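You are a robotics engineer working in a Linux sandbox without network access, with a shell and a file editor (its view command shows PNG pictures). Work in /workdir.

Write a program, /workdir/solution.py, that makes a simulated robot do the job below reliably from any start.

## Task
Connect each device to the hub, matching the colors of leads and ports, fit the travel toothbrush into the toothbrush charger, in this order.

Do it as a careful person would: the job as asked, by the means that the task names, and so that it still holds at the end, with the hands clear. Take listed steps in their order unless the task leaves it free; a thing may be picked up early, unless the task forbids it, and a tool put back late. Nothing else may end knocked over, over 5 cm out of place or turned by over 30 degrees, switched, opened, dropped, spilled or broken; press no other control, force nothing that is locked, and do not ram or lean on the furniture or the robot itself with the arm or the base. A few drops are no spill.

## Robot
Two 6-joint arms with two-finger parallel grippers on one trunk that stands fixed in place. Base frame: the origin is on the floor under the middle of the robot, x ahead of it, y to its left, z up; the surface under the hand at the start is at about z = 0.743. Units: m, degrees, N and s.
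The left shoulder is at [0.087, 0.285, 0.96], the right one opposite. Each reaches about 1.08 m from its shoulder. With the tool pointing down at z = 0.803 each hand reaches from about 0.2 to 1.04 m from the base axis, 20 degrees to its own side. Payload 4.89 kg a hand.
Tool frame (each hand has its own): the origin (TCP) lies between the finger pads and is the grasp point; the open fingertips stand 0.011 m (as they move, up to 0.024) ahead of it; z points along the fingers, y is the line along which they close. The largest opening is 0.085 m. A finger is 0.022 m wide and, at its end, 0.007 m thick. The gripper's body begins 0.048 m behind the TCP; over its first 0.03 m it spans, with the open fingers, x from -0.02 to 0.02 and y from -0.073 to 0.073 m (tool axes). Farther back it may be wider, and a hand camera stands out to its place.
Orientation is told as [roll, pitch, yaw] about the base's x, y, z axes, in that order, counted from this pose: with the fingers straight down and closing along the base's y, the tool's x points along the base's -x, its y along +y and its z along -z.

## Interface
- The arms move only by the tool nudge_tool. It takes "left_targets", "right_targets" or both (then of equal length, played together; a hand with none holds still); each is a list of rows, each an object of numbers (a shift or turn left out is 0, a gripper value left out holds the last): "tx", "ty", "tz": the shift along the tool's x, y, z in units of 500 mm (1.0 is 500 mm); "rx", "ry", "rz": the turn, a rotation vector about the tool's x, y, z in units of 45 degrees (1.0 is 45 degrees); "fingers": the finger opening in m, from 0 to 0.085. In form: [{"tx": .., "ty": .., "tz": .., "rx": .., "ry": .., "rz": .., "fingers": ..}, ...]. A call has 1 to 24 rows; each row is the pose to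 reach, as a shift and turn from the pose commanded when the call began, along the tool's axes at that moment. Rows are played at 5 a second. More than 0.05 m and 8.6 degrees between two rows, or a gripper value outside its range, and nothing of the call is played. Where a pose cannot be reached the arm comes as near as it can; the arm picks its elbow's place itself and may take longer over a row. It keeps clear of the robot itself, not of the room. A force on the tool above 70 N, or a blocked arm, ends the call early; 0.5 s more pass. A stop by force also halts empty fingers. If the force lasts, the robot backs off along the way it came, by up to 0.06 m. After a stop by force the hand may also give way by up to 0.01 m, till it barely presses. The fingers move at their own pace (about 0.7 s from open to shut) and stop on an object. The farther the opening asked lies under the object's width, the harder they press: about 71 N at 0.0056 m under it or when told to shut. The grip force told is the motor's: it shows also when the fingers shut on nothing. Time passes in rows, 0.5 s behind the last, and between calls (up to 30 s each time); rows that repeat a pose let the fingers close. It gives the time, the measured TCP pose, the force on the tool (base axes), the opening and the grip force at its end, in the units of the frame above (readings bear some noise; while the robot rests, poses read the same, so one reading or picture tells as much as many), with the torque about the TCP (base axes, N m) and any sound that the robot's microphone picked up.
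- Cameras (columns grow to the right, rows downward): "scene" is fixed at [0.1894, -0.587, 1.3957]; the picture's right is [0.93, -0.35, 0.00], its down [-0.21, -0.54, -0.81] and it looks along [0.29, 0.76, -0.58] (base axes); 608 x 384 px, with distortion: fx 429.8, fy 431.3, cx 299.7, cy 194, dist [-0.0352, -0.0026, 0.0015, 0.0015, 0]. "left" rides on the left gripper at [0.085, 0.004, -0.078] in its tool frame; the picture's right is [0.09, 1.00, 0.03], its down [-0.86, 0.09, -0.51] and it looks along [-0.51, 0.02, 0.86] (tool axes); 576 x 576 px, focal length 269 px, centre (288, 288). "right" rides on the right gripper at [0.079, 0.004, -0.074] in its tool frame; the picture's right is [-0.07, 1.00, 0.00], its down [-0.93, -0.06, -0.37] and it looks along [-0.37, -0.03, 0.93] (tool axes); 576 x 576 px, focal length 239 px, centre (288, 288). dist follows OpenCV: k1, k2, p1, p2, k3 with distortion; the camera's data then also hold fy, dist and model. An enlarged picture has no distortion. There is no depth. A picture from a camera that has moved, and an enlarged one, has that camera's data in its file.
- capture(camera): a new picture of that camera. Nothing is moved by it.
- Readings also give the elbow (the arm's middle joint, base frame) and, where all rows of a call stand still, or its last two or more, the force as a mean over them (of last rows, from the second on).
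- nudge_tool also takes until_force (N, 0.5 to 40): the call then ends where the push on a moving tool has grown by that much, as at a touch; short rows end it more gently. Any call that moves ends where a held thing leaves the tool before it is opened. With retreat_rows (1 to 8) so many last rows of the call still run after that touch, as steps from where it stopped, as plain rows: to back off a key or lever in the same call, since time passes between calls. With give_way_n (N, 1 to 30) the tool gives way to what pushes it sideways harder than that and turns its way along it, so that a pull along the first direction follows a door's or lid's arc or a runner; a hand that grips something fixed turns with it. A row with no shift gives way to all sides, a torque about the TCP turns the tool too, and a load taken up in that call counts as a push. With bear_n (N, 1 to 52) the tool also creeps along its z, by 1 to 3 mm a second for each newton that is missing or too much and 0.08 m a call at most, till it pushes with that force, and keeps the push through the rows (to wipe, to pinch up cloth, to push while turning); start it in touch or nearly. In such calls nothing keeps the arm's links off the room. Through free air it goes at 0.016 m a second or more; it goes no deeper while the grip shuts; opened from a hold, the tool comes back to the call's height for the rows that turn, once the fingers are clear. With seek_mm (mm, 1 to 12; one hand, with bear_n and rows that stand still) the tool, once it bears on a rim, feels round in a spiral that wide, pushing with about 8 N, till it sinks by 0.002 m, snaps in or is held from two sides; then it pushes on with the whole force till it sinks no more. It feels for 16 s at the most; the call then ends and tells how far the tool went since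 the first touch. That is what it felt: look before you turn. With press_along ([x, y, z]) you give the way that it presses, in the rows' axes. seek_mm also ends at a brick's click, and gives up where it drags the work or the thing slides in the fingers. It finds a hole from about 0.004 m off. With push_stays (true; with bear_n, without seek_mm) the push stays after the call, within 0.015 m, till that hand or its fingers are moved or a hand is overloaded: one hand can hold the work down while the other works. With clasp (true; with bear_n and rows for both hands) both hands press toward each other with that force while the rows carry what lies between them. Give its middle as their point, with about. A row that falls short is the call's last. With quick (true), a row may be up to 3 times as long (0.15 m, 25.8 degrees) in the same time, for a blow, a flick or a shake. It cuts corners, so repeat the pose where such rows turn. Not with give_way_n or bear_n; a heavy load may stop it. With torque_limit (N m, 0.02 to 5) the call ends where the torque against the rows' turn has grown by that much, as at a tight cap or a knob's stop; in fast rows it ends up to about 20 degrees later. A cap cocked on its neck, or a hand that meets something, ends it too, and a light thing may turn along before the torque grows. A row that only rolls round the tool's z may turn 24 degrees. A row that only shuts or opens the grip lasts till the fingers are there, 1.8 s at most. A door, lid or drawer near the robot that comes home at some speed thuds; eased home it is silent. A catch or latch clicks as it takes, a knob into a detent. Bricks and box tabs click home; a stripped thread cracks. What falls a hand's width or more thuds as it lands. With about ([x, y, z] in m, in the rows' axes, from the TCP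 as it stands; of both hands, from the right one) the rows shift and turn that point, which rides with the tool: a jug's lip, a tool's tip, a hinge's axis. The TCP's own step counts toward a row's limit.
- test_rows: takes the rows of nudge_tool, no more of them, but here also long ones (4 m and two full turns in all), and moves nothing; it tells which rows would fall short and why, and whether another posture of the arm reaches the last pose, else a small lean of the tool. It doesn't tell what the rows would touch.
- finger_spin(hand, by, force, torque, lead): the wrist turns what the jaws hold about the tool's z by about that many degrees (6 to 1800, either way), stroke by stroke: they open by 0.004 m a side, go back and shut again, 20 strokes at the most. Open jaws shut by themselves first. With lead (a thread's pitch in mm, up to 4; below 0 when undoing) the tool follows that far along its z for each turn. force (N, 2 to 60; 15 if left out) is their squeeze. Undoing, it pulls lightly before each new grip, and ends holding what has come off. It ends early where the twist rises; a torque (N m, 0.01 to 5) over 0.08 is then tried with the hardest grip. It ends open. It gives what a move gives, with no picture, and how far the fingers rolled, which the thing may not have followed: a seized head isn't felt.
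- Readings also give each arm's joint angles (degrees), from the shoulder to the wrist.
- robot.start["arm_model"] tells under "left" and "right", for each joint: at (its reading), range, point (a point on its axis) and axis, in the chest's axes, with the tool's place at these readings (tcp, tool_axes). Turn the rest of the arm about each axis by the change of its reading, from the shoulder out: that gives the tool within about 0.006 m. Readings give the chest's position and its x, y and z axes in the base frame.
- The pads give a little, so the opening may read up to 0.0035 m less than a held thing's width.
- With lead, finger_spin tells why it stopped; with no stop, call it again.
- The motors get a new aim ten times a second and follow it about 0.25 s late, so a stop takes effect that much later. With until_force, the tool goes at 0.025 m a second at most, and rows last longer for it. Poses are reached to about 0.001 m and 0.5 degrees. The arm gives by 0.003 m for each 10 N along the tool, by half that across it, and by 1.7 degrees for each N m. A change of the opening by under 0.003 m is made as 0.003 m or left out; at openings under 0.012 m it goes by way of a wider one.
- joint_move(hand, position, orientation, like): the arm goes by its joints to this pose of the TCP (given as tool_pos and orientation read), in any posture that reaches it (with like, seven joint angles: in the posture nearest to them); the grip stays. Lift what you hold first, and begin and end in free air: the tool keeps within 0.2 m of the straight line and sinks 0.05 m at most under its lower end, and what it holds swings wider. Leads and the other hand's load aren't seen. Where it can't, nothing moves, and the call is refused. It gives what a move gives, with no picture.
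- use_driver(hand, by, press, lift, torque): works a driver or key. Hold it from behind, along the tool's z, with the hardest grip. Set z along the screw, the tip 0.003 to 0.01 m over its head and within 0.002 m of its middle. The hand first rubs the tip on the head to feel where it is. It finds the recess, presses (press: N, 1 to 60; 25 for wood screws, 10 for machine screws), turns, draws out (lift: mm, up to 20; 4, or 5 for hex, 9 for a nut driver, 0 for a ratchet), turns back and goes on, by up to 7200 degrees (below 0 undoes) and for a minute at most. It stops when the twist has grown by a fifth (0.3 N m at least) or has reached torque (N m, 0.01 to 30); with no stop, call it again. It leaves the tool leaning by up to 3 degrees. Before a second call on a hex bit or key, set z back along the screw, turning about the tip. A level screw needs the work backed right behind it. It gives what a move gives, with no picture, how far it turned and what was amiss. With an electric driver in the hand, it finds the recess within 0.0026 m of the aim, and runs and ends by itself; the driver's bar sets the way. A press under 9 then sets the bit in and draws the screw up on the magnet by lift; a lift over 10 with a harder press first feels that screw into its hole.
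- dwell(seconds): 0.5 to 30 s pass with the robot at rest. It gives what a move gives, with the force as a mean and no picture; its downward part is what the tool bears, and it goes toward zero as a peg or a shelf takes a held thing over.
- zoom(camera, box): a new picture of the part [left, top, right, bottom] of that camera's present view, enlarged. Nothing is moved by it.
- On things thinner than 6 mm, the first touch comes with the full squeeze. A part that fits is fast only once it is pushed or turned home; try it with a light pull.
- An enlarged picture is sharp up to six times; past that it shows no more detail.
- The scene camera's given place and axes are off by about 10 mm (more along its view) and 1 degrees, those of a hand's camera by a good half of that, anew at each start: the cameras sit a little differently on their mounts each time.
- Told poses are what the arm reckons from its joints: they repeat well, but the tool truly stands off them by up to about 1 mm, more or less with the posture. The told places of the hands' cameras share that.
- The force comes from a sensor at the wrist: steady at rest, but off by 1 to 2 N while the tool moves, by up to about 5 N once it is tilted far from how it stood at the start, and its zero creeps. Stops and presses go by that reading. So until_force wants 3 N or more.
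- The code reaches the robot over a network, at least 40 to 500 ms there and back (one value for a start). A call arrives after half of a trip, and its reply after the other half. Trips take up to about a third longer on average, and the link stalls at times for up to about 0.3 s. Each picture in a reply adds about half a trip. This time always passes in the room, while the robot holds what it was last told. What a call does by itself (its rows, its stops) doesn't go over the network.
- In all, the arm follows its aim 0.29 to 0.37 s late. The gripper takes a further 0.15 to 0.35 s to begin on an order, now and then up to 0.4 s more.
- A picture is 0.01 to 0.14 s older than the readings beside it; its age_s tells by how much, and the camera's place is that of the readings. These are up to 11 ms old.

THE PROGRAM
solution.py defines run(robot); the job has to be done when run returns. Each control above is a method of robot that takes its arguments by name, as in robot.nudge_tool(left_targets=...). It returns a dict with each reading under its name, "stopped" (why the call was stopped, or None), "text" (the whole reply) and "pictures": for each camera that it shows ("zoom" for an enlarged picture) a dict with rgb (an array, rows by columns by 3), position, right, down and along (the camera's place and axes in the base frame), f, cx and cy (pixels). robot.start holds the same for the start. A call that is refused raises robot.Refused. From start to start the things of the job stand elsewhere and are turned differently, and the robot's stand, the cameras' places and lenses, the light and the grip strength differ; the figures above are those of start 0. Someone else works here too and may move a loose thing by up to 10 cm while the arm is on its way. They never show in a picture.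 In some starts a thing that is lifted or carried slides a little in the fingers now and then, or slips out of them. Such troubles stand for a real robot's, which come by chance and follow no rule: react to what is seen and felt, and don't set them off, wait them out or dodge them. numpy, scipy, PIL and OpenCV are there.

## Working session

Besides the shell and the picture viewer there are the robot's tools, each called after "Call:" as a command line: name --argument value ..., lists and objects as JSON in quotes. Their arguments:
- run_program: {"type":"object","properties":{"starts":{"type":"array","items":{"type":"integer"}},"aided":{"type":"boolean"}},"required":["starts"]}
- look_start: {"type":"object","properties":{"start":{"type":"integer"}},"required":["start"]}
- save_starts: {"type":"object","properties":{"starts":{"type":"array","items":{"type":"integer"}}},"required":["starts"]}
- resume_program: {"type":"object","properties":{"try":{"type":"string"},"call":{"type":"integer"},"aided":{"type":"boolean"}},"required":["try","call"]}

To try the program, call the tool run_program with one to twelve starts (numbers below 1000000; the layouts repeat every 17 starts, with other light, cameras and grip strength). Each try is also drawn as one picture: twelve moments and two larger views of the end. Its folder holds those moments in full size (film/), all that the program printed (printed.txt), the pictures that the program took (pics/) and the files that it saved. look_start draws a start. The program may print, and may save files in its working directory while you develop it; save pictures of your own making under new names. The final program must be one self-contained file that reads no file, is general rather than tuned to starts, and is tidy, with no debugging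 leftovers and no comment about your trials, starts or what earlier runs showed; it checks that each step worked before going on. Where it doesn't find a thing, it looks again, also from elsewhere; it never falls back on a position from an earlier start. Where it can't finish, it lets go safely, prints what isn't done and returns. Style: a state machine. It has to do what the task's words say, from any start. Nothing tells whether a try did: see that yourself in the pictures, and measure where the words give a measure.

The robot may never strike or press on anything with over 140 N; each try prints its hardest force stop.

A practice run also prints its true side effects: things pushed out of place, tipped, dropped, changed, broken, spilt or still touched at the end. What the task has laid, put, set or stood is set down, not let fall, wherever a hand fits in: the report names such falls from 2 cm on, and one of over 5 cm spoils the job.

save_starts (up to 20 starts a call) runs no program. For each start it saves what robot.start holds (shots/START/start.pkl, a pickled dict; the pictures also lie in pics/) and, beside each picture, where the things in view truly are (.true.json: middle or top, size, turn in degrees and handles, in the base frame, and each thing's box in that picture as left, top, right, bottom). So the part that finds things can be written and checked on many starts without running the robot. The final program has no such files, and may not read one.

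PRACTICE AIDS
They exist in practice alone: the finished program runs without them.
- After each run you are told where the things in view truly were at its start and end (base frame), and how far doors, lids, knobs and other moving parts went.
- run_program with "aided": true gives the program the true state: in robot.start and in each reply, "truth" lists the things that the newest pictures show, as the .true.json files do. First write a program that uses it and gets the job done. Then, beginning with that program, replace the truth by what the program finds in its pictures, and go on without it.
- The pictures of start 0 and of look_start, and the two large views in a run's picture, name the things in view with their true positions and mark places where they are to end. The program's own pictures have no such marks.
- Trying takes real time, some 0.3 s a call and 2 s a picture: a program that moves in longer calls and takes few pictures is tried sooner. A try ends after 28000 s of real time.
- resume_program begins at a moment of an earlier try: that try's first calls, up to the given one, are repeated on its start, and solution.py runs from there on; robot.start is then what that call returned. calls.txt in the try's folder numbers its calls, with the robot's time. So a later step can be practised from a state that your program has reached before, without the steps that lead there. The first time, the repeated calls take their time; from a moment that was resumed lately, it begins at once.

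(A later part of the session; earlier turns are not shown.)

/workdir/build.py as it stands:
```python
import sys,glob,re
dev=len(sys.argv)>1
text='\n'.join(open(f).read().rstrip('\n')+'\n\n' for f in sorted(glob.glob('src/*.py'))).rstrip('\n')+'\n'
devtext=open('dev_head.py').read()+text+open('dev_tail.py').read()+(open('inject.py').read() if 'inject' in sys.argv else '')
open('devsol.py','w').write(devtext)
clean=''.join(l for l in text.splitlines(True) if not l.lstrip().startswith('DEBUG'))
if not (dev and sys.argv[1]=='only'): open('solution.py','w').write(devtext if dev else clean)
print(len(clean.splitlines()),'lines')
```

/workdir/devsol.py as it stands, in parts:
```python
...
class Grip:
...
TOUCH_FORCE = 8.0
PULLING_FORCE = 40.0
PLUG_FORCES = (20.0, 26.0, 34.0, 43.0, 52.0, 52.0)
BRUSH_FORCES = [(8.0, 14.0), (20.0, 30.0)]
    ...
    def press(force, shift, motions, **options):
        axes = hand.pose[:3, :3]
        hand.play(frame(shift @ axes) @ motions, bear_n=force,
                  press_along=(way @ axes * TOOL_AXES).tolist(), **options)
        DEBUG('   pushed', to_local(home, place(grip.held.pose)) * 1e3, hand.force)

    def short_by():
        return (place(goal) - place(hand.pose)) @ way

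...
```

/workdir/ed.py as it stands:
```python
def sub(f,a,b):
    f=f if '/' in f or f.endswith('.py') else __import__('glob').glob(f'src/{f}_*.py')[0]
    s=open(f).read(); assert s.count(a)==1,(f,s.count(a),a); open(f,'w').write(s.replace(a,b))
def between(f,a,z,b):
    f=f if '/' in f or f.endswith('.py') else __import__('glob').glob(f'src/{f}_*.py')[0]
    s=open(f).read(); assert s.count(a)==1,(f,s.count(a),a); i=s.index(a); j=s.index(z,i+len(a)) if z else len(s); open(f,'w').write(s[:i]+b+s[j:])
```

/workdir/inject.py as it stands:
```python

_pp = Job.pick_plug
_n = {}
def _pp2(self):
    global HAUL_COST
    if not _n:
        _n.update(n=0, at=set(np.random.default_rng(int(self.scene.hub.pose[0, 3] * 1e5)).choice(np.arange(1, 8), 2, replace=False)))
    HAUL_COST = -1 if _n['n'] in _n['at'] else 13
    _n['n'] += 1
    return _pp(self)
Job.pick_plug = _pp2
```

```bash
cd /workdir && n=$(grep -n "== SEAT_BRUSH" runs/027_start236/log.txt | head -1 | cut -d: -f1); tail -n +$((n-6)) runs/027_start236/log.txt | grep -Ev "so far|cand|brush guess|shows|survey|port " | sed -E 's/the force on the tool changed.*/force/; s/ ylr//g; s/, /,/g' | cut -c1-180 | head -60; grep -h "charger" runs/027_start236/log.txt runs/027_start263/log.txt | cut -c1-220
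```

```text
[315 803s]    brush miss [-71.73,-464.74,-48.48]
[315 803s] == PICK_BRUSH 
[315 803s] grip right [-8.7,0.0,6.8] [0.0,52.0,0.0] open 0.05654 run 0 direct True cost 0 gap 0.01353
[318 818s] hover [-1.4,-0.5,0.8] [-0.0,-0.5,0.0] 0.9493
[320 825s] == SEAT_BRUSH 
[320 825s] carry route (1) gap 0.0139
[324 858s] regauge [-1.2,0.0,0.7] [-0.0,0.4,0.1] 0.5951
[327 870s]    >> stopped in row 11 (right hand): force
[327 870s]    lowered [-0.3471,-0.5112,0.2382] [0.4,1.5,4.6]
[329 874s]    pushed [-0.1679,-0.1406,0.3264] [0.8,1.8,6.7]
[330 876s]    pushed [-0.4406,-0.3345,0.2504] [0.1,1.1,13.5]
[331 878s]    pushed [-0.09,-0.14,5.5] [0.1,1.6,2.0]
[332 878s] regauge [0.2,-0.2,-0.0] [0.0,0.3,-0.1] 0.6082
[333 881s]    >> stopped in row 9 (right hand): force
[334 884s]    pushed [-0.6693,-0.3974,0.4199] [0.1,0.0,18.2]
[335 886s]    pushed [-0.6581,-0.3932,0.3322] [-0.8,1.2,28.9]
[336 888s]    pushed [-0.13,-0.29,3.76] [-0.2,1.6,1.8]
[337 888s] regauge [-0.3,-0.4,0.2] [0.0,-0.3,0.1] 0.6694
[337 888s] !! SETBACK SEAT_BRUSH the toothbrush did not go into its charger
[337 888s] == RECOVER 
[338 889s] == PARK_BRUSH 
[338 889s] carry route (32) gap -0.02043
[342 913s] regauge [0.3,0.1,-0.1] [-0.0,-0.5,-0.0] 0.7175
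[344 922s]    >> stopped in row 12 (right hand): force
[346 935s] == FIND_BRUSH 
[353 950s]    brush <[574.4,219.2,816.3] [-41.2,-0.0,-0.2] sc 0.994 sup 0.82>
[353 950s] brush ERR [0.4,0.2,-2.3] -24 tilt 0
[353 950s] == SURVEY 
[358 958s] == CHOOSE 
[358 958s] == CHECK_PORTS 
[371 980s]    brush miss [-115.22,37.52,-48.93]
[371 980s] == PICK_BRUSH 
[371 980s] grip left [-8.7,0.0,6.8] [0.0,52.0,0.0] open 0.05661 run 0 direct True cost 0 gap 0.008148
[375 997s] hover [-0.8,0.4,0.7] [0.0,-0.3,-0.1] 0.9573
[377 1004s] == SEAT_BRUSH 
[377 1004s] carry route (0) gap 0.0139
[379 1015s] regauge [-0.9,0.6,0.7] [-0.0,0.2,0.1] 0.6809
[382 1027s]    >> stopped in row 11 (left hand): force
[382 1027s]    lowered [-0.2317,-0.085,-0.0284] [-1.8,0.5,-1.0]
[384 1031s]    pushed [-0.2231,-0.006,-0.0157] [-3.5,-1.0,5.5]
[385 1033s]    pushed [-0.589,-0.1121,0.0268] [-1.9,1.0,12.1]
[386 1035s]    pushed [-0.1438,0.4173,-0.0284] [-1.6,0.5,-0.3]
[388 1046s] == FIND_BRUSH 
[394 1057s]    brush <[689.9,181.6,864.7] [-1.6,-0.0,-0.2] sc 0.996 sup 0.74>
[394 1057s] brush ERR [0.9,0.7,-1.9] 14 tilt 0
[394 1057s] == SURVEY 
[399 1064s] == CHOOSE 
[399 1064s] == CHECK_PORTS 
[412 1086s]    brush miss [0.3966,-0.1888,-0.7138]
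[412 1086s] == FINISH 
[412 1086s]    brush miss [0.3966,-0.1888,-0.7138]
[412 1086s] cpu 82.03
[337 888s] !! SETBACK SEAT_BRUSH the toothbrush did not go into its charger
[407 1081s] !! SETBACK SEAT_BRUSH the toothbrush did not go into its charger
[461 1234s] !! SETBACK SEAT_BRUSH the toothbrush did not go into its charger
```

```bash
cd /workdir && sed -n '/^def push_home/,/^def set_down/p' src_022/8_handle.py; sed -n '/^def push_home/,/^def set_down/p' src_026/8_handle.py | tail -8; for r in runs/026_start2{24,25,26,27,28,29,30,31,32,33}; do n=$(grep -n "== SEAT_BRUSH" $r/log.txt | head -1 | cut -d: -f1); echo $r $(tail -n +$n $r/log.txt | grep -E "pushed|snap" | sed -E 's/.*pushed \[[^,]*,[^,]*, ?([^]]*)\].*/\1/' | tr '\n' ' '); done
```

```text
def push_home(grip, home, tip, forces, most_at_mouth, seek=False):
    """Push a held body, tip first, into its seat; True once it has snapped in or is that deep.

    Between the presses the hand yields sideways, and it rocks a body that does not go on.
    If asked to seek, it first feels around for the mouth.
    """
    hand, goal, way = grip.hand, home @ grip.relation, unit(home[:3, :3] @ tip)
    pivot = inverse(grip.relation) @ frame(tip)
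    still, rocking = [np.eye(4)] * 7, pivot @ frame(0 * Z, *ROCKING.T) @ inverse(pivot)

    def press(force, shift, motions, **options):
        axes = hand.pose[:3, :3]
        hand.play(frame(shift @ axes) @ motions, bear_n=force,
                  press_along=(way @ axes * TOOL_AXES).tolist(), **options)
        DEBUG('   pushed', to_local(home, place(grip.held.pose)) * 1e3, hand.force)

    def short_by():
        return (place(goal) - place(hand.pose)) @ way

    unloaded, yielded, snapped = hand.force, np.zeros(3), False
    hand.move([shifted(goal, 0.003 * way)], 0.0013, until_force=TOUCH_FORCE)
    if seek and short_by() > 0.006:
        press(forces[0], 0 * Z, still, seek_mm=5)
    for force in forces:
        snapped, load = hand.heard("snap", "click"), hand.force - unloaded
        shift = YIELD_PER_NEWTON * (load - way * (load @ way))
        yielded += shift
        press(force, shift, rocking if force > forces[0] and short_by() > 0.003 else still)
        if snapped or force >= most_at_mouth and short_by() > 0.006:
            break
    press(1.0, -yielded, still)
    return snapped or short_by() < 0.0025


def set_down(grip, lowest):
        press(force, shift, rocking if force > forces[0] and short_by() > 0.003 else still)
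        if snapped or force >= most_at_mouth and short_by() > 0.006:
            break
    press(1.0, -yielded, still)
    return hand.snaps_heard > snaps or short_by() < 0.0025


def set_down(grip, lowest):
runs/026_start224 -0.4978 -0.484 -0.4256
runs/026_start225 0.5605 0.512 0.8349
runs/026_start226 0.3516 0.3519 0.3237
runs/026_start227 -0.3686 -0.3553 -0.1087
runs/026_start228 0.4452 0.1844 0.2204
runs/026_start229 0.42 0.4337 0.5527
runs/026_start230 0.4713 0.41 1.2075
runs/026_start231 -0.5996 -0.5867 -0.7387
runs/026_start232 0.8015 0.8129 0.7902
runs/026_start233 -0.2841 -0.4455 0.152
```

```bash
cd /workdir && ./lg 027_start237 0 9999 'survey|miss|brush' | grep -B12 -A22 "PICK_PLUG.*orange.*flat" | cut -c1-170 | head -90
```

```text
[246]    cheapest 0
[246] grip right [-8.1,0.0,21.2] [-0.0,25.0,0.0] open 0.02531 run 0 direct True cost 1 gap 0.06929
[249] hover [0.3,-0.1,0.0] [-0.1,0.7,0.0] 0.9693
[251] carry route (5) gap 0.01836
[256] across (0 0)
[257] regauge [0.3,-0.6,0.1] [0.7,2.4,-0.5] 0.8911
[259]    >> stopped in row 13 (right hand): force
[260]    >> heard: snap
[260]    pushed [0.521,0.6868,0.8324] [-20.3,-4.0,3.0]
[261]    pushed [0.4804,0.5307,0.9804] [-28.1,-2.3,1.5]
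[262]    pushed [0.4895,0.6659,0.6232] [-3.2,1.1,2.7]
[266] port (orange round) [0.3,0.4,0.0] [-0.5,0.4,0.0] 0.9503 home ERR [-0.7,-1.2,0.7] 1 tilt 91
[271] == PICK_PLUG (orange flat)
[277] inspect (orange flat) f <[394.4,-154.5,737.9] [-80.9,-0.7,1.2] sc 1.021 sup 0.88> ERR [-0.6,-1.5,-0.1] -180
[277]    cheapest 0
[277] grip right [-10.1,0.0,21.1] [0.0,25.0,-0.0] open 0.02936 run 0 direct True cost 0 gap 0.06605
[280] hover [0.1,-0.8,0.0] [-0.2,1.2,0.1] 0.9699
[282] carry route (0) gap 0.02122
[286] across (0 0)
[287] regauge [-0.3,-0.4,0.6] [0.3,1.2,-0.5] 0.6535
[289]    >> stopped in row 8 (right hand): force
[290]    pushed [-3.75,0.02,0.78] [-20.7,-0.3,5.0]
[291]    >> heard: snap
[291]    pushed [0.6226,0.2329,1.172] [-26.8,-2.1,3.2]
[292]    pushed [0.5535,0.1673,1.2379] [-34.7,-2.3,3.1]
[293]    pushed [0.5869,0.5616,0.4993] [-1.2,-0.3,3.2]
[297] port (orange flat) [0.3,0.1,-0.0] [-0.3,0.7,0.1] 0.8389 home ERR [-0.0,-0.6,-0.3] 180
[302] == CHECK_PORTS 
[304] port (orange round) [0.4,0.0,0.0] [0.3,0.5,-0.1] 0.9489 home ERR [-0.7,-1.2,0.7] -0 tilt 91
[306] port (green round) [-0.3,0.1,0.1] [0.3,0.0,-0.9] 0.9497 home ERR [-0.3,-0.9,-0.5] -0
[309] port (orange flat) [0.3,-0.1,-0.0] [-0.3,0.4,0.3] 0.8494 home ERR [-0.0,-0.6,-0.3] 180
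[311] port (green flat) [-0.1,0.6,-0.1] [-2.3,0.4,0.1] 0.9021 home ERR [0.1,-1.7,-0.3] 2
[313] port (blue flat) [0.4,0.4,-0.1] [-1.1,0.1,-0.1] 0.884 home ERR [-0.8,-1.8,-0.3] 1
[315] port (blue round) [0.1,0.2,0.0] [-0.2,0.0,-0.8] 0.9694 home ERR [-0.5,-0.8,0.3] 1 tilt 91
[315] == PICK_BRUSH 
```

```bash
cd /workdir && python3 - <<'E'
from ed import *
sub('8','''    press(1.0, -yielded, still)
    return hand.snaps_heard > snaps or short_by() < 0.0025''','''    deep = short_by() < 0.0025
    press(EASED_FORCE, -yielded, still)
    return deep or hand.snaps_heard > snaps''')
sub('8','''PULLING_FORCE = 40.0
''','''EASED_FORCE = 4.0
PULLING_FORCE = 40.0
''')
E
for r in 246 263 234 235 236 237; do echo "--- $r"; grep -E "PICK_PLUG|HAUL|haul to|cheapest|SETBACK|LAY_PLUG|inspect" runs/027_start$r/log.txt | grep -A5 -B3 HAUL | sed -E 's/ ylr//g; s/ [0-9]+s\]/]/; s/, /,/g; s/ sc .*//' | cut -c1-130; done
```

```text
--- 246
[190] == PICK_PLUG (green round)
[196] inspect (green round) r <[583.7,-87.7,745.5] [0.1,-1.5,-0.9]
[196]    cheapest 17.97
[196] == HAUL_LEAD 
[212]    haul to [-157.1,22.9,6.5] [45.0,0.0,0.0] from [-178.7,-19.1,4.8] [-26.2,1.5,0.0]
[224] == PICK_PLUG (green round)
[231] inspect (green round) r <[535.1,-102.5,745.3] [-22.1,-0.1,91.6]
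[231]    cheapest 1
[231] == HAUL_LEAD 
[248]    haul to [-180.1,-0.1,6.5] [45.0,0.0,0.0] from [-193.5,-20.2,16.1] [-8.5,-20.3,-0.4]
[259] == PICK_PLUG (green flat)
[265] inspect (green flat) f <[532.2,153.1,745.2] [24.7,0.1,0.1]
[265]    cheapest 0
[289] == PICK_PLUG (orange flat)
--- 263
[141] == PICK_PLUG (blue flat)
[147] inspect (blue flat) f <[566.6,106.2,745.9] [41.2,-0.3,-1.4]
[147]    cheapest 0
[147] == HAUL_LEAD 
[163]    haul to [-168.4,8.4,6.5] [-45.0,0.0,0.0] from [-174.7,61.2,2.1] [77.9,0.3,0.0]
[176] == PICK_PLUG (green round)
[182] inspect (green round) r <[566.8,-84.1,746.3] [-20.2,0.1,91.4]
[182]    cheapest 4.531
[208] == PICK_PLUG (blue flat)
[214] inspect (blue flat) f <[573.7,-135.4,750.7] [-60.3,-23.3,1.6]
[214]    cheapest 0
[214] == HAUL_LEAD 
[230]    haul to [-120.0,-15.0,6.5] [-90.0,0.0,0.0] from [-127.8,-8.5,12.2] [-32.9,11.1,0.3]
[242] == PICK_PLUG (green flat)
[248] inspect (green flat) f <[568.8,218.6,746.4] [-14.3,-0.5,2.6]
[248]    cheapest 0
[273] == PICK_PLUG (orange flat)
--- 234
--- 235
[144] == PICK_PLUG (green flat)
[150] inspect (green flat) f <[310.1,419.3,748.7] [34.3,-0.4,-0.2]
[150]    cheapest 11
[150] == HAUL_LEAD 
[155] !! SETBACK HAUL_LEAD no piece of the green cord lies free
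[166] == PICK_PLUG (green flat)
[172] inspect (green flat) f <[310.3,419.2,748.6] [34.2,-0.1,-1.0]
[172]    cheapest 11
[177] == LAY_PLUG (green flat)
[187] == PICK_PLUG (green round)
[193] inspect (green round) r <[416.9,262.2,747.8] [35.4,-0.5,0.0]
[193]    cheapest 0
[193] == HAUL_LEAD 
[209]    haul to [-185.0,120.0,6.5] [0.0,0.0,0.0] from [-206.0,127.5,2.5] [35.6,-0.1,-0.0]
[220] == PICK_PLUG (green round)
[226] inspect (green round) r <[458.5,196.3,748.3] [6.4,-0.9,-0.2]
[226]    cheapest 0
[248] == PICK_PLUG (green flat)
--- 236
[175] == PICK_PLUG (green flat)
[181] inspect (green flat) f <[578.6,251.2,752.4] [2.7,-0.4,0.8]
[181]    cheapest 0
[181] == HAUL_LEAD 
[197]    haul to [-140.1,160.1,6.5] [-45.0,-0.0,0.0] from [-176.2,261.6,1.8] [-19.8,0.1,0.0]
[208] == PICK_PLUG (green flat)
[214] inspect (green flat) f <[596.2,121.6,755.7] [-65.2,-11.1,2.3]
[214]    cheapest 0
[238] == PICK_PLUG (orange flat)
--- 237
[115] == PICK_PLUG (blue flat)
[121] inspect (blue flat) f <[414.0,87.6,738.1] [44.6,-0.2,-0.3]
[121]    cheapest 0
[121] == HAUL_LEAD 
[137]    haul to [-160.1,60.1,6.5] [-45.0,0.0,-0.0] from [-167.1,66.4,1.8] [53.6,-0.1,-0.0]
[150] == PICK_PLUG (blue flat)
[156] inspect (blue flat) f <[421.0,-60.1,739.2] [-65.2,-4.5,2.0]
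[156]    cheapest 0
[180] == PICK_PLUG (green flat)
```

```bash
cd /workdir && grep -B14 -A14 "SETBACK PARK" runs/027_start246/log.txt | grep -Ev "so far|cand|brush guess|shows" | sed -E 's/the force on the tool changed.*/force/; s/ ylr//g; s/ [0-9]+s\]/]/; s/, /,/g' | cut -c1-160;  ./sb 027_start246 8 | tail -10 | cut -c1-170
```

```text
[87] survey {of: (0.81 [-0.5,1.4,-0.5] -1),or: (0.96 [1.2,1.6,-0.3] 1),gf: (0.85 [1.2,0.1,-0.9] -0),gr: (0.94 [1.5,1.1,-0.4] 1),bf: (0.9 [1.4,1.6,-0.9] 1),br: (
[87] == CHOOSE 
[87]    brush margin -0.005571
[87] == PICK_BRUSH 
[87] grip right [-8.7,0.0,6.8] [0.0,52.0,0.0] open 0.05518 run 0 direct True cost 0 gap 0.0128
[90] hover [-1.4,-0.5,0.8] [-0.2,-0.3,0.1] 0.933
[92] == PARK_BRUSH 
[92] carry route (0) gap 0.02276
[93]    >> stopped in row 7 (right hand): the held thing left the tool; the commanded pose is now the measured one
[94] !! SETBACK PARK_BRUSH the thing was held up on its way
[94] == RECOVER 
[96]    >> stopped in row 4 (right hand): force
[98] == FIND_BRUSH 
[104]    brush <[557.1,-360.2,856.4] [-12.9,0.2,-0.2] sc 0.944 sup 0.00>
[104]    leaning brush <[548.2,-354.0,805.9] [45.2,0.4,-0.3] sc 0.940 sup 0.73>
[104] brush ERR [0.0,1.0,-3.6] 67 tilt 0
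[104] == SURVEY 
--
[307]    pushed [-0.118,-0.2224,0.25] [-18.5,0.9,4.7]
[308]    pushed [-0.0938,-0.3392,0.1685] [-4.1,0.6,2.0]
[312] port (orange flat) [0.4,-0.0,0.0] [0.0,-0.3,-0.1] 0.9044 home ERR [0.6,0.9,-1.5] 0 tilt 88
[323] inspect (green round) r <[534.0,-12.4,747.7] [44.3,-0.2,-62.2] sc 0.959 sup 0.86> ERR [1.0,0.6,-1.3] 0
[323]    cheapest 8.831
[323] grip left [-2.1,-0.0,25.9] [0.1,5.0,-0.0] open 0.02447 run 0.036 direct True cost 8.831 gap 0.02457
[326] hover [-0.8,0.3,0.2] [0.1,1.6,4.7] 0.8983
[329] closed 0 for 0.01247 force [-0.4,1.1,0.8] [-0.0,-0.2,-0.0] [0.2,-0.1,-0.1]
[330] !! SETBACK PICK_PLUG the fingers did not close on the thing alone
```

View /workdir/runs/027_start246/film.png

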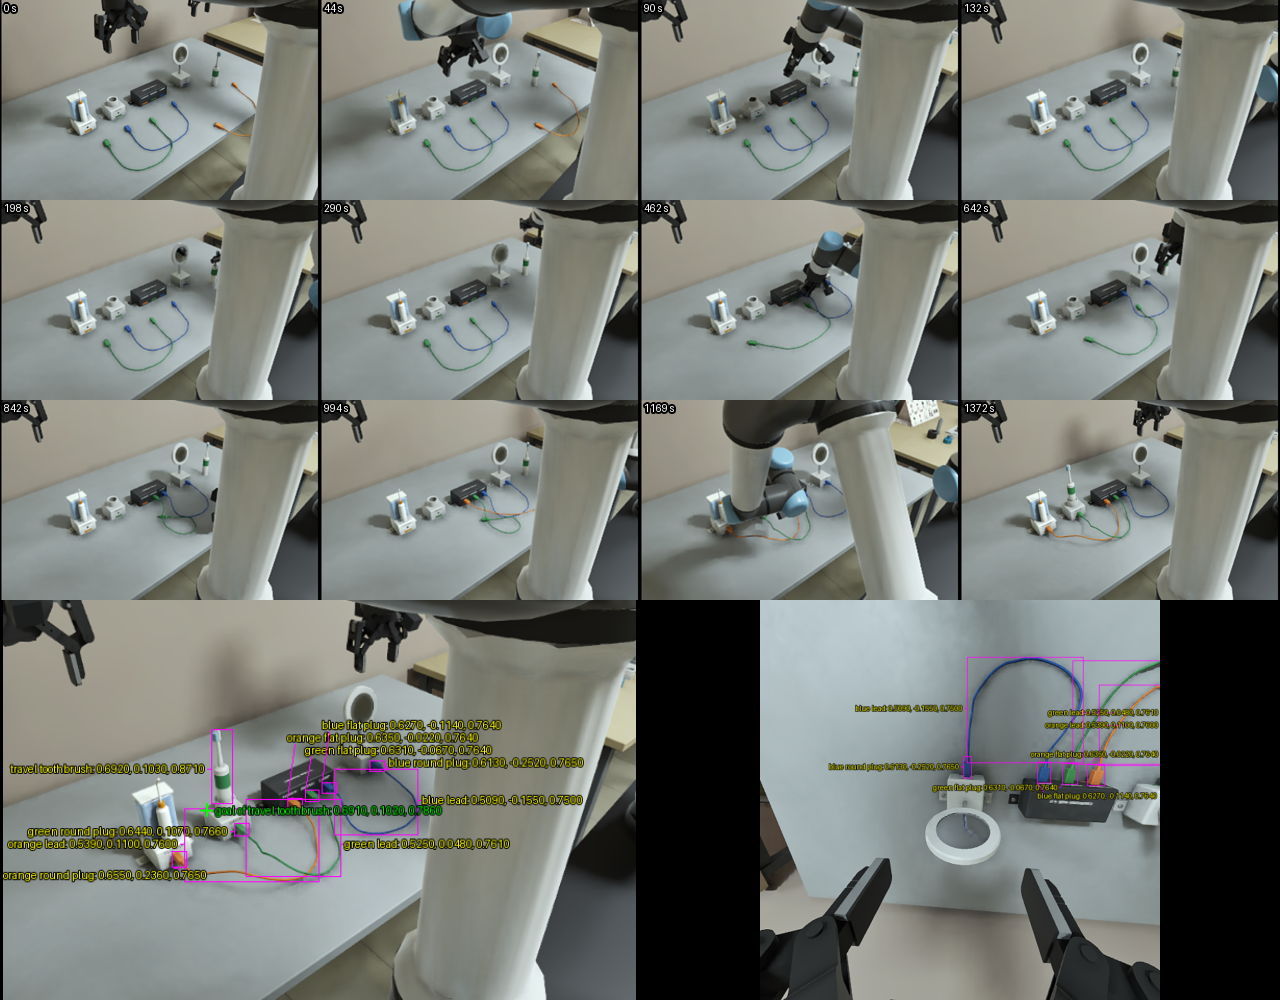

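```bash
cd /workdir && python3 build.py && sed -n 1,540p solution.py
```

```text
2346 lines
"""Wire three devices to a charging hub by colour, then stand the toothbrush in its charger.

Poses are 4x4 matrices in the base frame with x ahead, y to the left and z up; lengths are in
metres and angles in degrees. A hand's z points from its fingers to its wrist and its x away
from its camera. A plug's x points to its nose, a port's x into its device. The "row" frame
lies on the table, under the middle of the hub's front face.
"""
import functools
import itertools
import re
from collections import Counter, defaultdict
from dataclasses import dataclass, field, replace
from enum import Enum, auto

import cv2
import numpy as np
from scipy import ndimage
from scipy.spatial import cKDTree
from scipy.spatial.transform import Rotation
from scipy.special import expit

# Hue and least saturation of each lead colour.
COLOURS = {"orange": (23, 0.33), "green": (132, 0.2), "blue": (219, 0.3)}
FLAT, ROUND = KINDS = ("flat", "round")
PLUGS = list(itertools.product(COLOURS, KINDS))

# Nominal sizes; the scale of each thing is measured.
STRIPE_SIZE = (0.030, 0.007)
STRIPE_HEIGHT = 0.0108
PORT_ABOVE_STRIPE = 0.0152
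HUB_PORT_PITCH = 0.050
PLUG_LENGTH = 0.028
PLUG_HEIGHT = 0.013
PLUG_WIDTH = {FLAT: 0.017, ROUND: 0.013}
PLUG_NOSE = 0.010
PLUG_TAIL = 0.024
CORD_WIDTH = 0.004
BRUSH_RADIUS = 0.0144
NECK_RADIUS = 0.0045
BRUSH_HANDLE = 0.100
BRUSH_LENGTH = 0.175
BAND_HEIGHT, BAND_LENGTH = 0.071, 0.030
BRUSH_COLOUR = "green"
CUP_DEPTH_IN_DEVICE = 0.036
CUP_FLOOR, CUP_RIM = 0.049, 0.071
CUP_RADII = (0.0155, 0.021)

# Rough table height in the base frame, and the table's extent in the row frame.
TABLE_GUESS = 0.743
TABLE_FRONT, TABLE_BACK, TABLE_SIDE = -0.31, 0.39, 0.64
# With its grasp point this high above the table, a hand passes over everything.
SAFE_HEIGHT = 0.26
SURVEY_HEIGHT = 0.42

X, Y, Z = np.eye(3)


class Setback(Exception):
    """A step did not work out; the job recovers and looks again."""


def name_of(key):
    return "{} {} plug".format(*key)


def partner_of(key):
    return key[0], ROUND if key[1] == FLAT else FLAT


# --------------------------------------------------------------------------------- geometry

def frame(origin=(0, 0, 0), yaw=0.0, lean=0.0, roll=0.0):
    """A pose, or an array of poses; a positive lean lifts the x axis."""
    origin = np.asarray(origin, float)
    _, roll, lean, yaw = np.broadcast_arrays(origin[..., 0], roll, lean, yaw)
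    euler = np.stack([roll, -lean, yaw], -1).reshape(-1, 3)
    pose = np.zeros(yaw.shape + (4, 4))
    turn = Rotation.from_euler("xyz", euler, degrees=True).as_matrix()
    pose[..., :3, :3] = turn.reshape(yaw.shape + (3, 3))
    pose[..., :3, 3] = origin
    pose[..., 3, 3] = 1
    return pose


def angles(pose):
    """Yaw, lean and roll of a pose."""
    lean = np.arcsin(np.clip(pose[2, 0], -1, 1))
    return np.degrees([np.arctan2(pose[1, 0], pose[0, 0]), lean,
                       np.arctan2(pose[2, 1], pose[2, 2])])


def tilt_of(pose):
    """The angle between a pose's z and the vertical."""
    return np.degrees(np.arccos(np.clip(pose[2, 2], -1, 1)))


def small_motion(values):
    """The pose made of a shift and a rotation vector in degrees."""
    pose = np.eye(4)
    pose[:3, :3] = cv2.Rodrigues(np.radians(np.asarray(values[3:6], float)))[0]
    pose[:3, 3] = values[:3]
    return pose


def shifted(pose, shift):
    moved = pose.copy()
    moved[..., :3, 3] += shift
    return moved


def at_height(pose, z):
    return shifted(pose, Z * (z - pose[2, 3]))


def inverse(pose):
    return np.linalg.inv(pose)


def place(pose):
    return pose[..., :3, 3]


def to_world(pose, points):
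    return np.asarray(points) @ pose[:3, :3].T + pose[:3, 3]


def to_local(pose, points):
    return (np.asarray(points) - pose[:3, 3]) @ pose[:3, :3]


def length(vectors):
    return np.linalg.norm(vectors, axis=-1)


def unit(vectors):
    return vectors / np.maximum(length(vectors), 1e-12)[..., None]


def direction(yaw):
    yaw = np.radians(yaw)
    return np.stack([np.cos(yaw), np.sin(yaw), 0 * yaw], -1)


def bearing(vectors):
    return np.degrees(np.arctan2(vectors[..., 1], vectors[..., 0]))


def wrap(angle):
    return (angle + 180) % 360 - 180


def lattice(xs, ys, zs):
    """All points with these coordinates; axes with a single value are dropped."""
    return np.squeeze(np.stack(np.meshgrid(xs, ys, zs, indexing="ij"), -1)).astype(float)


def walk(line, distances):
    """The points that lie so far along a polyline."""
    along = np.r_[0, np.cumsum(length(np.diff(line, axis=0)))]
    return np.stack([np.interp(distances, along, column) for column in line.T], -1)


def resample(line, count):
    """So many evenly spaced points along a polyline."""
    return walk(line, np.linspace(0, length(np.diff(line, axis=0)).sum(), count))


def planar(points):
    """Points as seen from above, as complex numbers."""
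    return np.asarray(points) @ (1, 1j, 0)


def crossings(line, other):
    """The points at which one planar line crosses another, and the sense (1 or -1) of each."""
    steps, other_steps = np.diff(line)[:, None], np.diff(other)
    offsets = (other[:-1] - line[:-1, None]).conj()
    areas = (steps.conj() * other_steps).imag + 1e-15
    shares = np.array([(offsets * other_steps).imag, (offsets * steps).imag]) / areas
    met = ((shares >= 0) & (shares < 1)).all(0)
    return (line[:-1, None] + shares[0] * steps)[met], np.sign(areas[met])


class Box:
    """A solid box between two corners of a frame."""

    def __init__(self, pose, low, high, scale=1.0):
        low, high = np.multiply(low, scale), np.multiply(high, scale)
        self.pose = pose @ frame((low + high) / 2)
        self.half = (high - low) / 2

    def corners(self):
        return to_world(self.pose, lattice(*[(-h, h) for h in self.half]).reshape(-1, 3))

    def distance(self, points):
        excess = np.abs(to_local(self.pose, points)) - self.half
        return length(np.maximum(excess, 0)) + np.minimum(excess.max(-1), 0)

    def hides(self, points, eye):
        start = to_local(self.pose, points)
        ray = to_local(self.pose, eye) - start + 1e-12
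        cuts = np.sort([(-self.half - start) / ray, (self.half - start) / ray], axis=0)
        return np.maximum(cuts[0].max(-1), 0) < np.minimum(cuts[1].min(-1), 1)


def hidden(boxes, points, eye):
    covered = np.zeros(np.shape(points)[:-1], bool)
    for box in boxes:
        covered |= box.hides(points, eye)
    return covered


# ----------------------------------------------------------------------------------- vision

def camera_pose(picture):
    pose = np.eye(4)
    pose[:3] = np.stack([picture[key] for key in ("right", "down", "along", "position")], 1)
    return pose


def white_balanced(rgb):
    """The picture, scaled so that its near-grey parts become grey."""
    image = rgb.astype(np.float32)
    samples = image[::4, ::4].reshape(-1, 3)
    samples = samples[(samples.min(1) > 35) & (samples.max(1) < 250)]
    gain = np.ones(3, np.float32)
    for limit in (0.3, 0.18, 0.1):
        tinted = samples * gain
        grey = samples[np.ptp(tinted, axis=1) < limit * tinted.max(1)]
        if len(grey) > 100:
            gain = 1 / np.median(grey / grey.mean(1, keepdims=True), 0)
    return image * gain


def lookup(image, pixels):
    """Values of an image at (column, row) places; zero outside it."""
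    rows_and_columns = [pixels[..., 1], pixels[..., 0]]
    return ndimage.map_coordinates(np.asarray(image, np.float32), rows_and_columns, order=1)


class View:
    """A picture from a hand's camera, with where each lead colour shows in it."""

    def __init__(self, hand, picture):
        self.hand = hand
        self.told = camera_pose(picture)
        self.focal = picture["f"]
        self.centre = np.array([picture["cx"], picture["cy"]]) - 0.5
        self.rgb = cv2.GaussianBlur(white_balanced(picture["rgb"]), (0, 0), 0.8)
        self.grey = self.rgb.mean(2)
        red, green, blue = np.moveaxis(self.rgb, 2, 0)
        chroma = red - (green + blue) / 2 + 0.866j * (green - blue)
        self.tint, self.mask = {}, {}
        for colour, (hue, saturation) in COLOURS.items():
            off_hue = np.abs(wrap(np.angle(chroma, deg=True) - hue))
            tint = (np.abs(chroma) * np.clip((48 - off_hue) / 24, 0, 1)).astype(np.float32)
            self.tint[colour] = tint
            self.mask[colour] = tint > saturation * self.rgb.max(2) + 4

    @property
    def pose(self):
        return shifted(self.told @ self.hand.mount_error, self.hand.bias)

    @property
    def eye(self):
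        return place(self.pose)

    def project(self, points, pose=None):
        local = to_local(self.pose if pose is None else pose, points)
        return self.centre + self.focal * local[..., :2] / np.maximum(local[..., 2:], 1e-3)

    def rays(self, pixels):
        flat = (np.asarray(pixels, float) - self.centre) / self.focal
        return unit(np.concatenate([flat, np.ones_like(flat[..., :1])], -1) @ self.pose[:3, :3].T)

    def on_level(self, pixels, height):
        """Where the rays through pixels reach a height."""
        rays = self.rays(pixels)
        return self.eye + rays * (height - self.eye[2]) / rays[..., 2:]

    def pixel_size(self, point):
        return max(to_local(self.pose, point)[2], 0.02) / self.focal

    def frames(self, pixels, border=0):
        size = np.array(self.grey.shape[::-1])
        return np.all((pixels >= border) & (pixels <= size - 1 - border), axis=-1)

    def sample(self, image, points):
        return lookup(image, self.project(points))

    def paint(self, solids, grow=0):
        """Mask of the pixels covered by convex solids, each given by its points."""
        canvas = np.zeros(self.grey.shape, np.uint8)
        for points in solids:
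            pixels = np.clip(self.project(points), -2e4, 2e4).round().astype(np.int32)
            cv2.fillConvexPoly(canvas, cv2.convexHull(pixels), 1)
        return cv2.dilate(canvas, disc(grow)) > 0


def disc(radius):
    size = 2 * int(round(radius)) + 1
    return cv2.getStructuringElement(cv2.MORPH_ELLIPSE, (size, size))


def silhouette(points, eye):
    """Those points of a convex solid that outline it as seen from the eye, in order."""
    along = unit(points.mean(0) - eye)
    across = np.linalg.svd(along[None])[2][1:]
    flat = (points - eye) @ across.T / ((points - eye) @ along)[:, None]
    return points[cv2.convexHull((1e3 * flat).astype(np.float32), returnPoints=False).ravel()]


class Stripes:
    """The colour stripes on a front face, by their sideways places."""

    def __init__(self, places):
        self.places = places

    def outlines(self, eye):
        corners = np.array([(0, -1, -1), (0, 1, -1), (0, 1, 1), (0, -1, 1)]) * (0, *STRIPE_SIZE)
        return [(colour, corners / 2 + Y * y) for colour, y in self.places.items()]


def ring(x, radius):
    return X * x + radius * np.roll(direction(np.arange(0, 360, 15)), 1, axis=1)


class PlugShape:
    """The coloured part of a plug: a rounded body, a strain relief and the start of the cord."""

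    def __init__(self, colour, kind):
        self.colour, self.kind = colour, kind
        radius = 0.002
        half = np.array([PLUG_LENGTH, PLUG_WIDTH[kind], PLUG_HEIGHT]) / 2 - radius
        rounding = unit(lattice(*[(0, 1, 2)] * 3).reshape(-1, 3)[1:]) * radius
        signs = lattice(*[(-1, 1)] * 3).reshape(-1, 1, 3)
        self.solids = [(signs * (half + rounding)).reshape(-1, 3),
                       np.vstack([ring(-PLUG_LENGTH / 2, 0.0044), ring(-PLUG_TAIL, 0.0027)])]
        self.stub = np.vstack([ring(-PLUG_TAIL, 0.002), ring(-0.034, 0.0035)])

    def outlines(self, eye):
        found = [(self.colour, silhouette(solid, eye)) for solid in self.solids]
        return found + [(None, silhouette(self.stub, eye))]


class CordShape:
    """A short piece of a cord."""

    def __init__(self, colour):
        self.colour = colour

    def outlines(self, eye):
        solid = np.vstack([ring(x, CORD_WIDTH / 2) for x in (-0.012, 0.012)])
        return [(self.colour, silhouette(solid, eye))]


class BandShape:
    """The coloured band of the toothbrush, whose z points from its foot to its head."""

    def outlines(self, eye):
        spread = np.degrees(np.arccos(min(BRUSH_RADIUS / max(length(eye[:2]), 1e-6), 0.99)))
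        arc = BRUSH_RADIUS * direction(bearing(eye) + np.linspace(-spread, spread, 19))
        half = Z * BAND_LENGTH / 2
        return [(BRUSH_COLOUR, np.vstack([arc - half, arc[::-1] + half]))]


@dataclass
class Body:
    """A shape at a pose; support is the share of its outline that the pictures confirmed."""
    shape: object
    pose: np.ndarray
    scale: float = 1.0
    support: float = 0.0

    def point(self, local):
        return to_world(self.pose, np.multiply(local, self.scale))


@dataclass
class Sighting:
    """Points of a shape and the picture edges, by place and normal, on which they should lie."""
    view: View
    points: np.ndarray
    pixels: np.ndarray
    normals: np.ndarray


def outline_samples(body, view, screens):
    """For each outline of a body: its colour, visible points on it, their pixels and normals."""
    outlines = body.shape.outlines(to_local(body.pose, view.eye) / body.scale)
    polygons = [view.project(body.point(loop)).astype(np.float32) for _, loop in outlines]
    for (colour, loop), polygon in zip(outlines, polygons):
        if colour is None:
            continue
        points = resample(np.vstack([loop, loop[:1]]), 1 + int(
            length(loop - np.roll(loop, 1, 0)).sum() / 0.0012))[:-1]
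        pixels = view.project(body.point(points))
        tangents = unit(np.roll(pixels, -1, 0) - np.roll(pixels, 1, 0))
        normals = tangents[:, ::-1] * (1, -1) * np.sign(cv2.contourArea(polygon, oriented=True))
        keep = view.frames(pixels, 4) & ~hidden(screens, body.point(points), view.eye)
        for other in polygons:
            if other is not polygon:
                keep &= [cv2.pointPolygonTest(other, tuple(p), True) < -2 for p in pixels]
        if keep.any():
            yield colour, points[keep], pixels[keep], normals[keep]


def edge_offsets(view, colour, pixels, normals, reach):
    """How far along each normal the colour ends, in pixels; NaN where it does not."""
    steps = np.arange(-np.ceil(reach) - 4, np.ceil(reach) + 4.1, 0.5)
    probes = pixels[:, None] + steps[:, None] * normals[:, None]
    inside = lookup(view.mask[colour], probes) > 0.5
    ends = inside[:, :-1] & ~inside[:, 1:] & (np.abs(steps[:-1]) <= reach + 1)
    nearest = np.where(ends, np.abs(steps[:-1]), np.inf).argmin(1)
    window = np.clip(nearest[:, None] + np.arange(-7, 6), 0, len(steps) - 1)
    tint = np.take_along_axis(lookup(view.tint[colour], probes), window, 1)
    fall = np.maximum(-np.diff(tint, axis=1), 0) ** 2 + 1e-9
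    offsets = (fall * (steps[window[:, :-1]] + 0.25)).sum(1) / fall.sum(1)
    return np.where(ends.any(1), offsets, np.nan)


def sight_edges(body, views, reach, screens=()):
    """Edges found within reach of a body's outline, and the share that lies right on it."""
    sightings, agreement = [], [np.zeros(1)]
    for view in views:
        size = view.pixel_size(place(body.pose))
        for colour, points, pixels, normals in outline_samples(body, view, screens):
            offsets = edge_offsets(view, colour, pixels, normals, reach / size)
            found = np.isfinite(offsets)
            edges = pixels + offsets[:, None] * normals
            sightings.append(Sighting(view, points[found], edges[found], normals[found]))
            tolerance = max(0.0007 / size, 1.5)
            agreement.append(np.nan_to_num(np.exp(-(offsets / tolerance) ** 2)))
    return sightings, float(np.concatenate(agreement).mean())


def varied(body, change):
    return replace(body, pose=body.pose @ small_motion(change), scale=body.scale * (1 + change[6]))


def adjust(body, sightings, spread, softness, change=None):
    """Robust least squares for the change of a body that explains the sightings.

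    spread is the prior's deviation for shift (3), turn (3) and scale; six more values let the
    camera's place and turn on its mount change as well.
    """
    spread = np.asarray(spread, float)
    sizes = [s.view.pixel_size(place(body.pose)) / softness for s in sightings]
    poses = [s.view.pose for s in sightings]

    def misses(values):
        values = values * spread
        moved = varied(body, values)
        mount = small_motion(values[7:]) if len(values) > 7 else np.eye(4)
        return np.concatenate([np.zeros(1)] + [
            size * ((s.view.project(moved.point(s.points), pose @ mount) - s.pixels)
                    * s.normals).sum(1)
            for s, pose, size in zip(sightings, poses, sizes)])

    identity = np.eye(len(spread))
    values = np.zeros(len(spread)) if change is None else change / spread
    for _ in range(2):
        miss = misses(values)
        slope = np.stack([(misses(values + 1e-3 * e) - miss) / 1e-3 for e in identity], 1)
        step = np.zeros(len(spread))
        for _ in range(8):
            weighted = slope.T * 0.5 / (1 + (miss + slope @ step) ** 2)
            step = -np.linalg.solve(weighted @ slope + identity, weighted @ miss + values)
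        values = values + step
    return values * spread


def fit(body, views, spread, reaches=(0.005, 0.003, 0.0015, 0.001), screens=()):
    """Move a body until its outline lies on the colour edges in the views."""
    change, fitted = None, body
    for reach in reaches:
        sightings, _ = sight_edges(fitted, views, reach, screens)
        change = adjust(body, sightings, spread, reach / 5, change)
        fitted = varied(body, change)
    return replace(fitted, support=sight_edges(fitted, views, 0.0015, screens)[1])


def best_supported(bodies):
    return max(bodies, key=lambda body: body.support)



class Chart:
    """A level grid of points on which pictures are laid out flat and searched for patterns."""

    def __init__(self, pose, xs, ys, cell):
        self.pose, self.cell = pose @ frame((xs[0], ys[0], 0)), cell
        self.points = to_world(pose, lattice(np.arange(*xs, cell), np.arange(*ys, cell), 0))

    def read(self, image, points):
        return lookup(image, to_local(self.pose, points)[..., 1::-1] / self.cell)

    def match(self, image, patches, yaw):
        """Weighted sum of an image's means over rectangles (x range, y range, weight)."""
        reach = max(np.hypot(np.abs(xs).max(), np.abs(ys).max()) for xs, ys, _ in patches)
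        steps = self.cell * np.arange(-np.ceil(reach / self.cell), np.ceil(reach / self.cell) + 1)
        x, y, _ = np.moveaxis(to_local(frame(yaw=yaw), lattice(steps, steps, 0)), 2, 0)
        kernel = np.zeros(x.shape, np.float32)
        for xs, ys, weight in patches:
            depth = np.min([x - xs[0], xs[1] - x, y - ys[0], ys[1] - y], 0)
            cover = np.clip(depth / self.cell + 0.5, 0, 1)
            kernel += weight * cover / cover.sum()
        return cv2.filter2D(image.astype(np.float32), -1, kernel, borderType=cv2.BORDER_CONSTANT)

    def peaks(self, scores, least, apart, yaws=0.0):
        """Scores and poses of the highest points that lie apart, best first."""
        scores, yaws, found = scores.copy(), np.broadcast_to(yaws, scores.shape), []
        while scores.max() > least and len(found) < 8:
            index = np.unravel_index(scores.argmax(), scores.shape)
            pose = frame(self.points[index], angles(self.pose)[0] + yaws[index])
            found.append(Match(float(scores[index]), pose))
            scores[length(self.points - self.points[index]) < apart] = least
        return found

    def search(self, layers, yaws, least, apart):
        """Where a pattern fits that consists of patches in several images."""
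        scores = np.array([sum(self.match(image, patches, yaw) for image, patches in layers)
                           for yaw in yaws])
        return self.peaks(scores.max(0), least, apart, np.asarray(yaws)[scores.argmax(0)])


@dataclass(order=True)
class Match:
    score: float
    pose: np.ndarray = field(compare=False)


# ------------------------------------------------------------------------------------ hands

TOOL_AXES = np.array([-1, 1, -1])
FULLY_OPEN = 0.085
PAD_HALF_WIDTH, PAD_THICKNESS = 0.011, 0.007
FAST, SLOW, CREEP = 0.04, 0.015, 0.002
ROWS_PER_CALL = 22
# The force reading drifts as the hand turns, so a call that watches it turns only so far.
GUARDED_TURN_PER_CALL = 45
```

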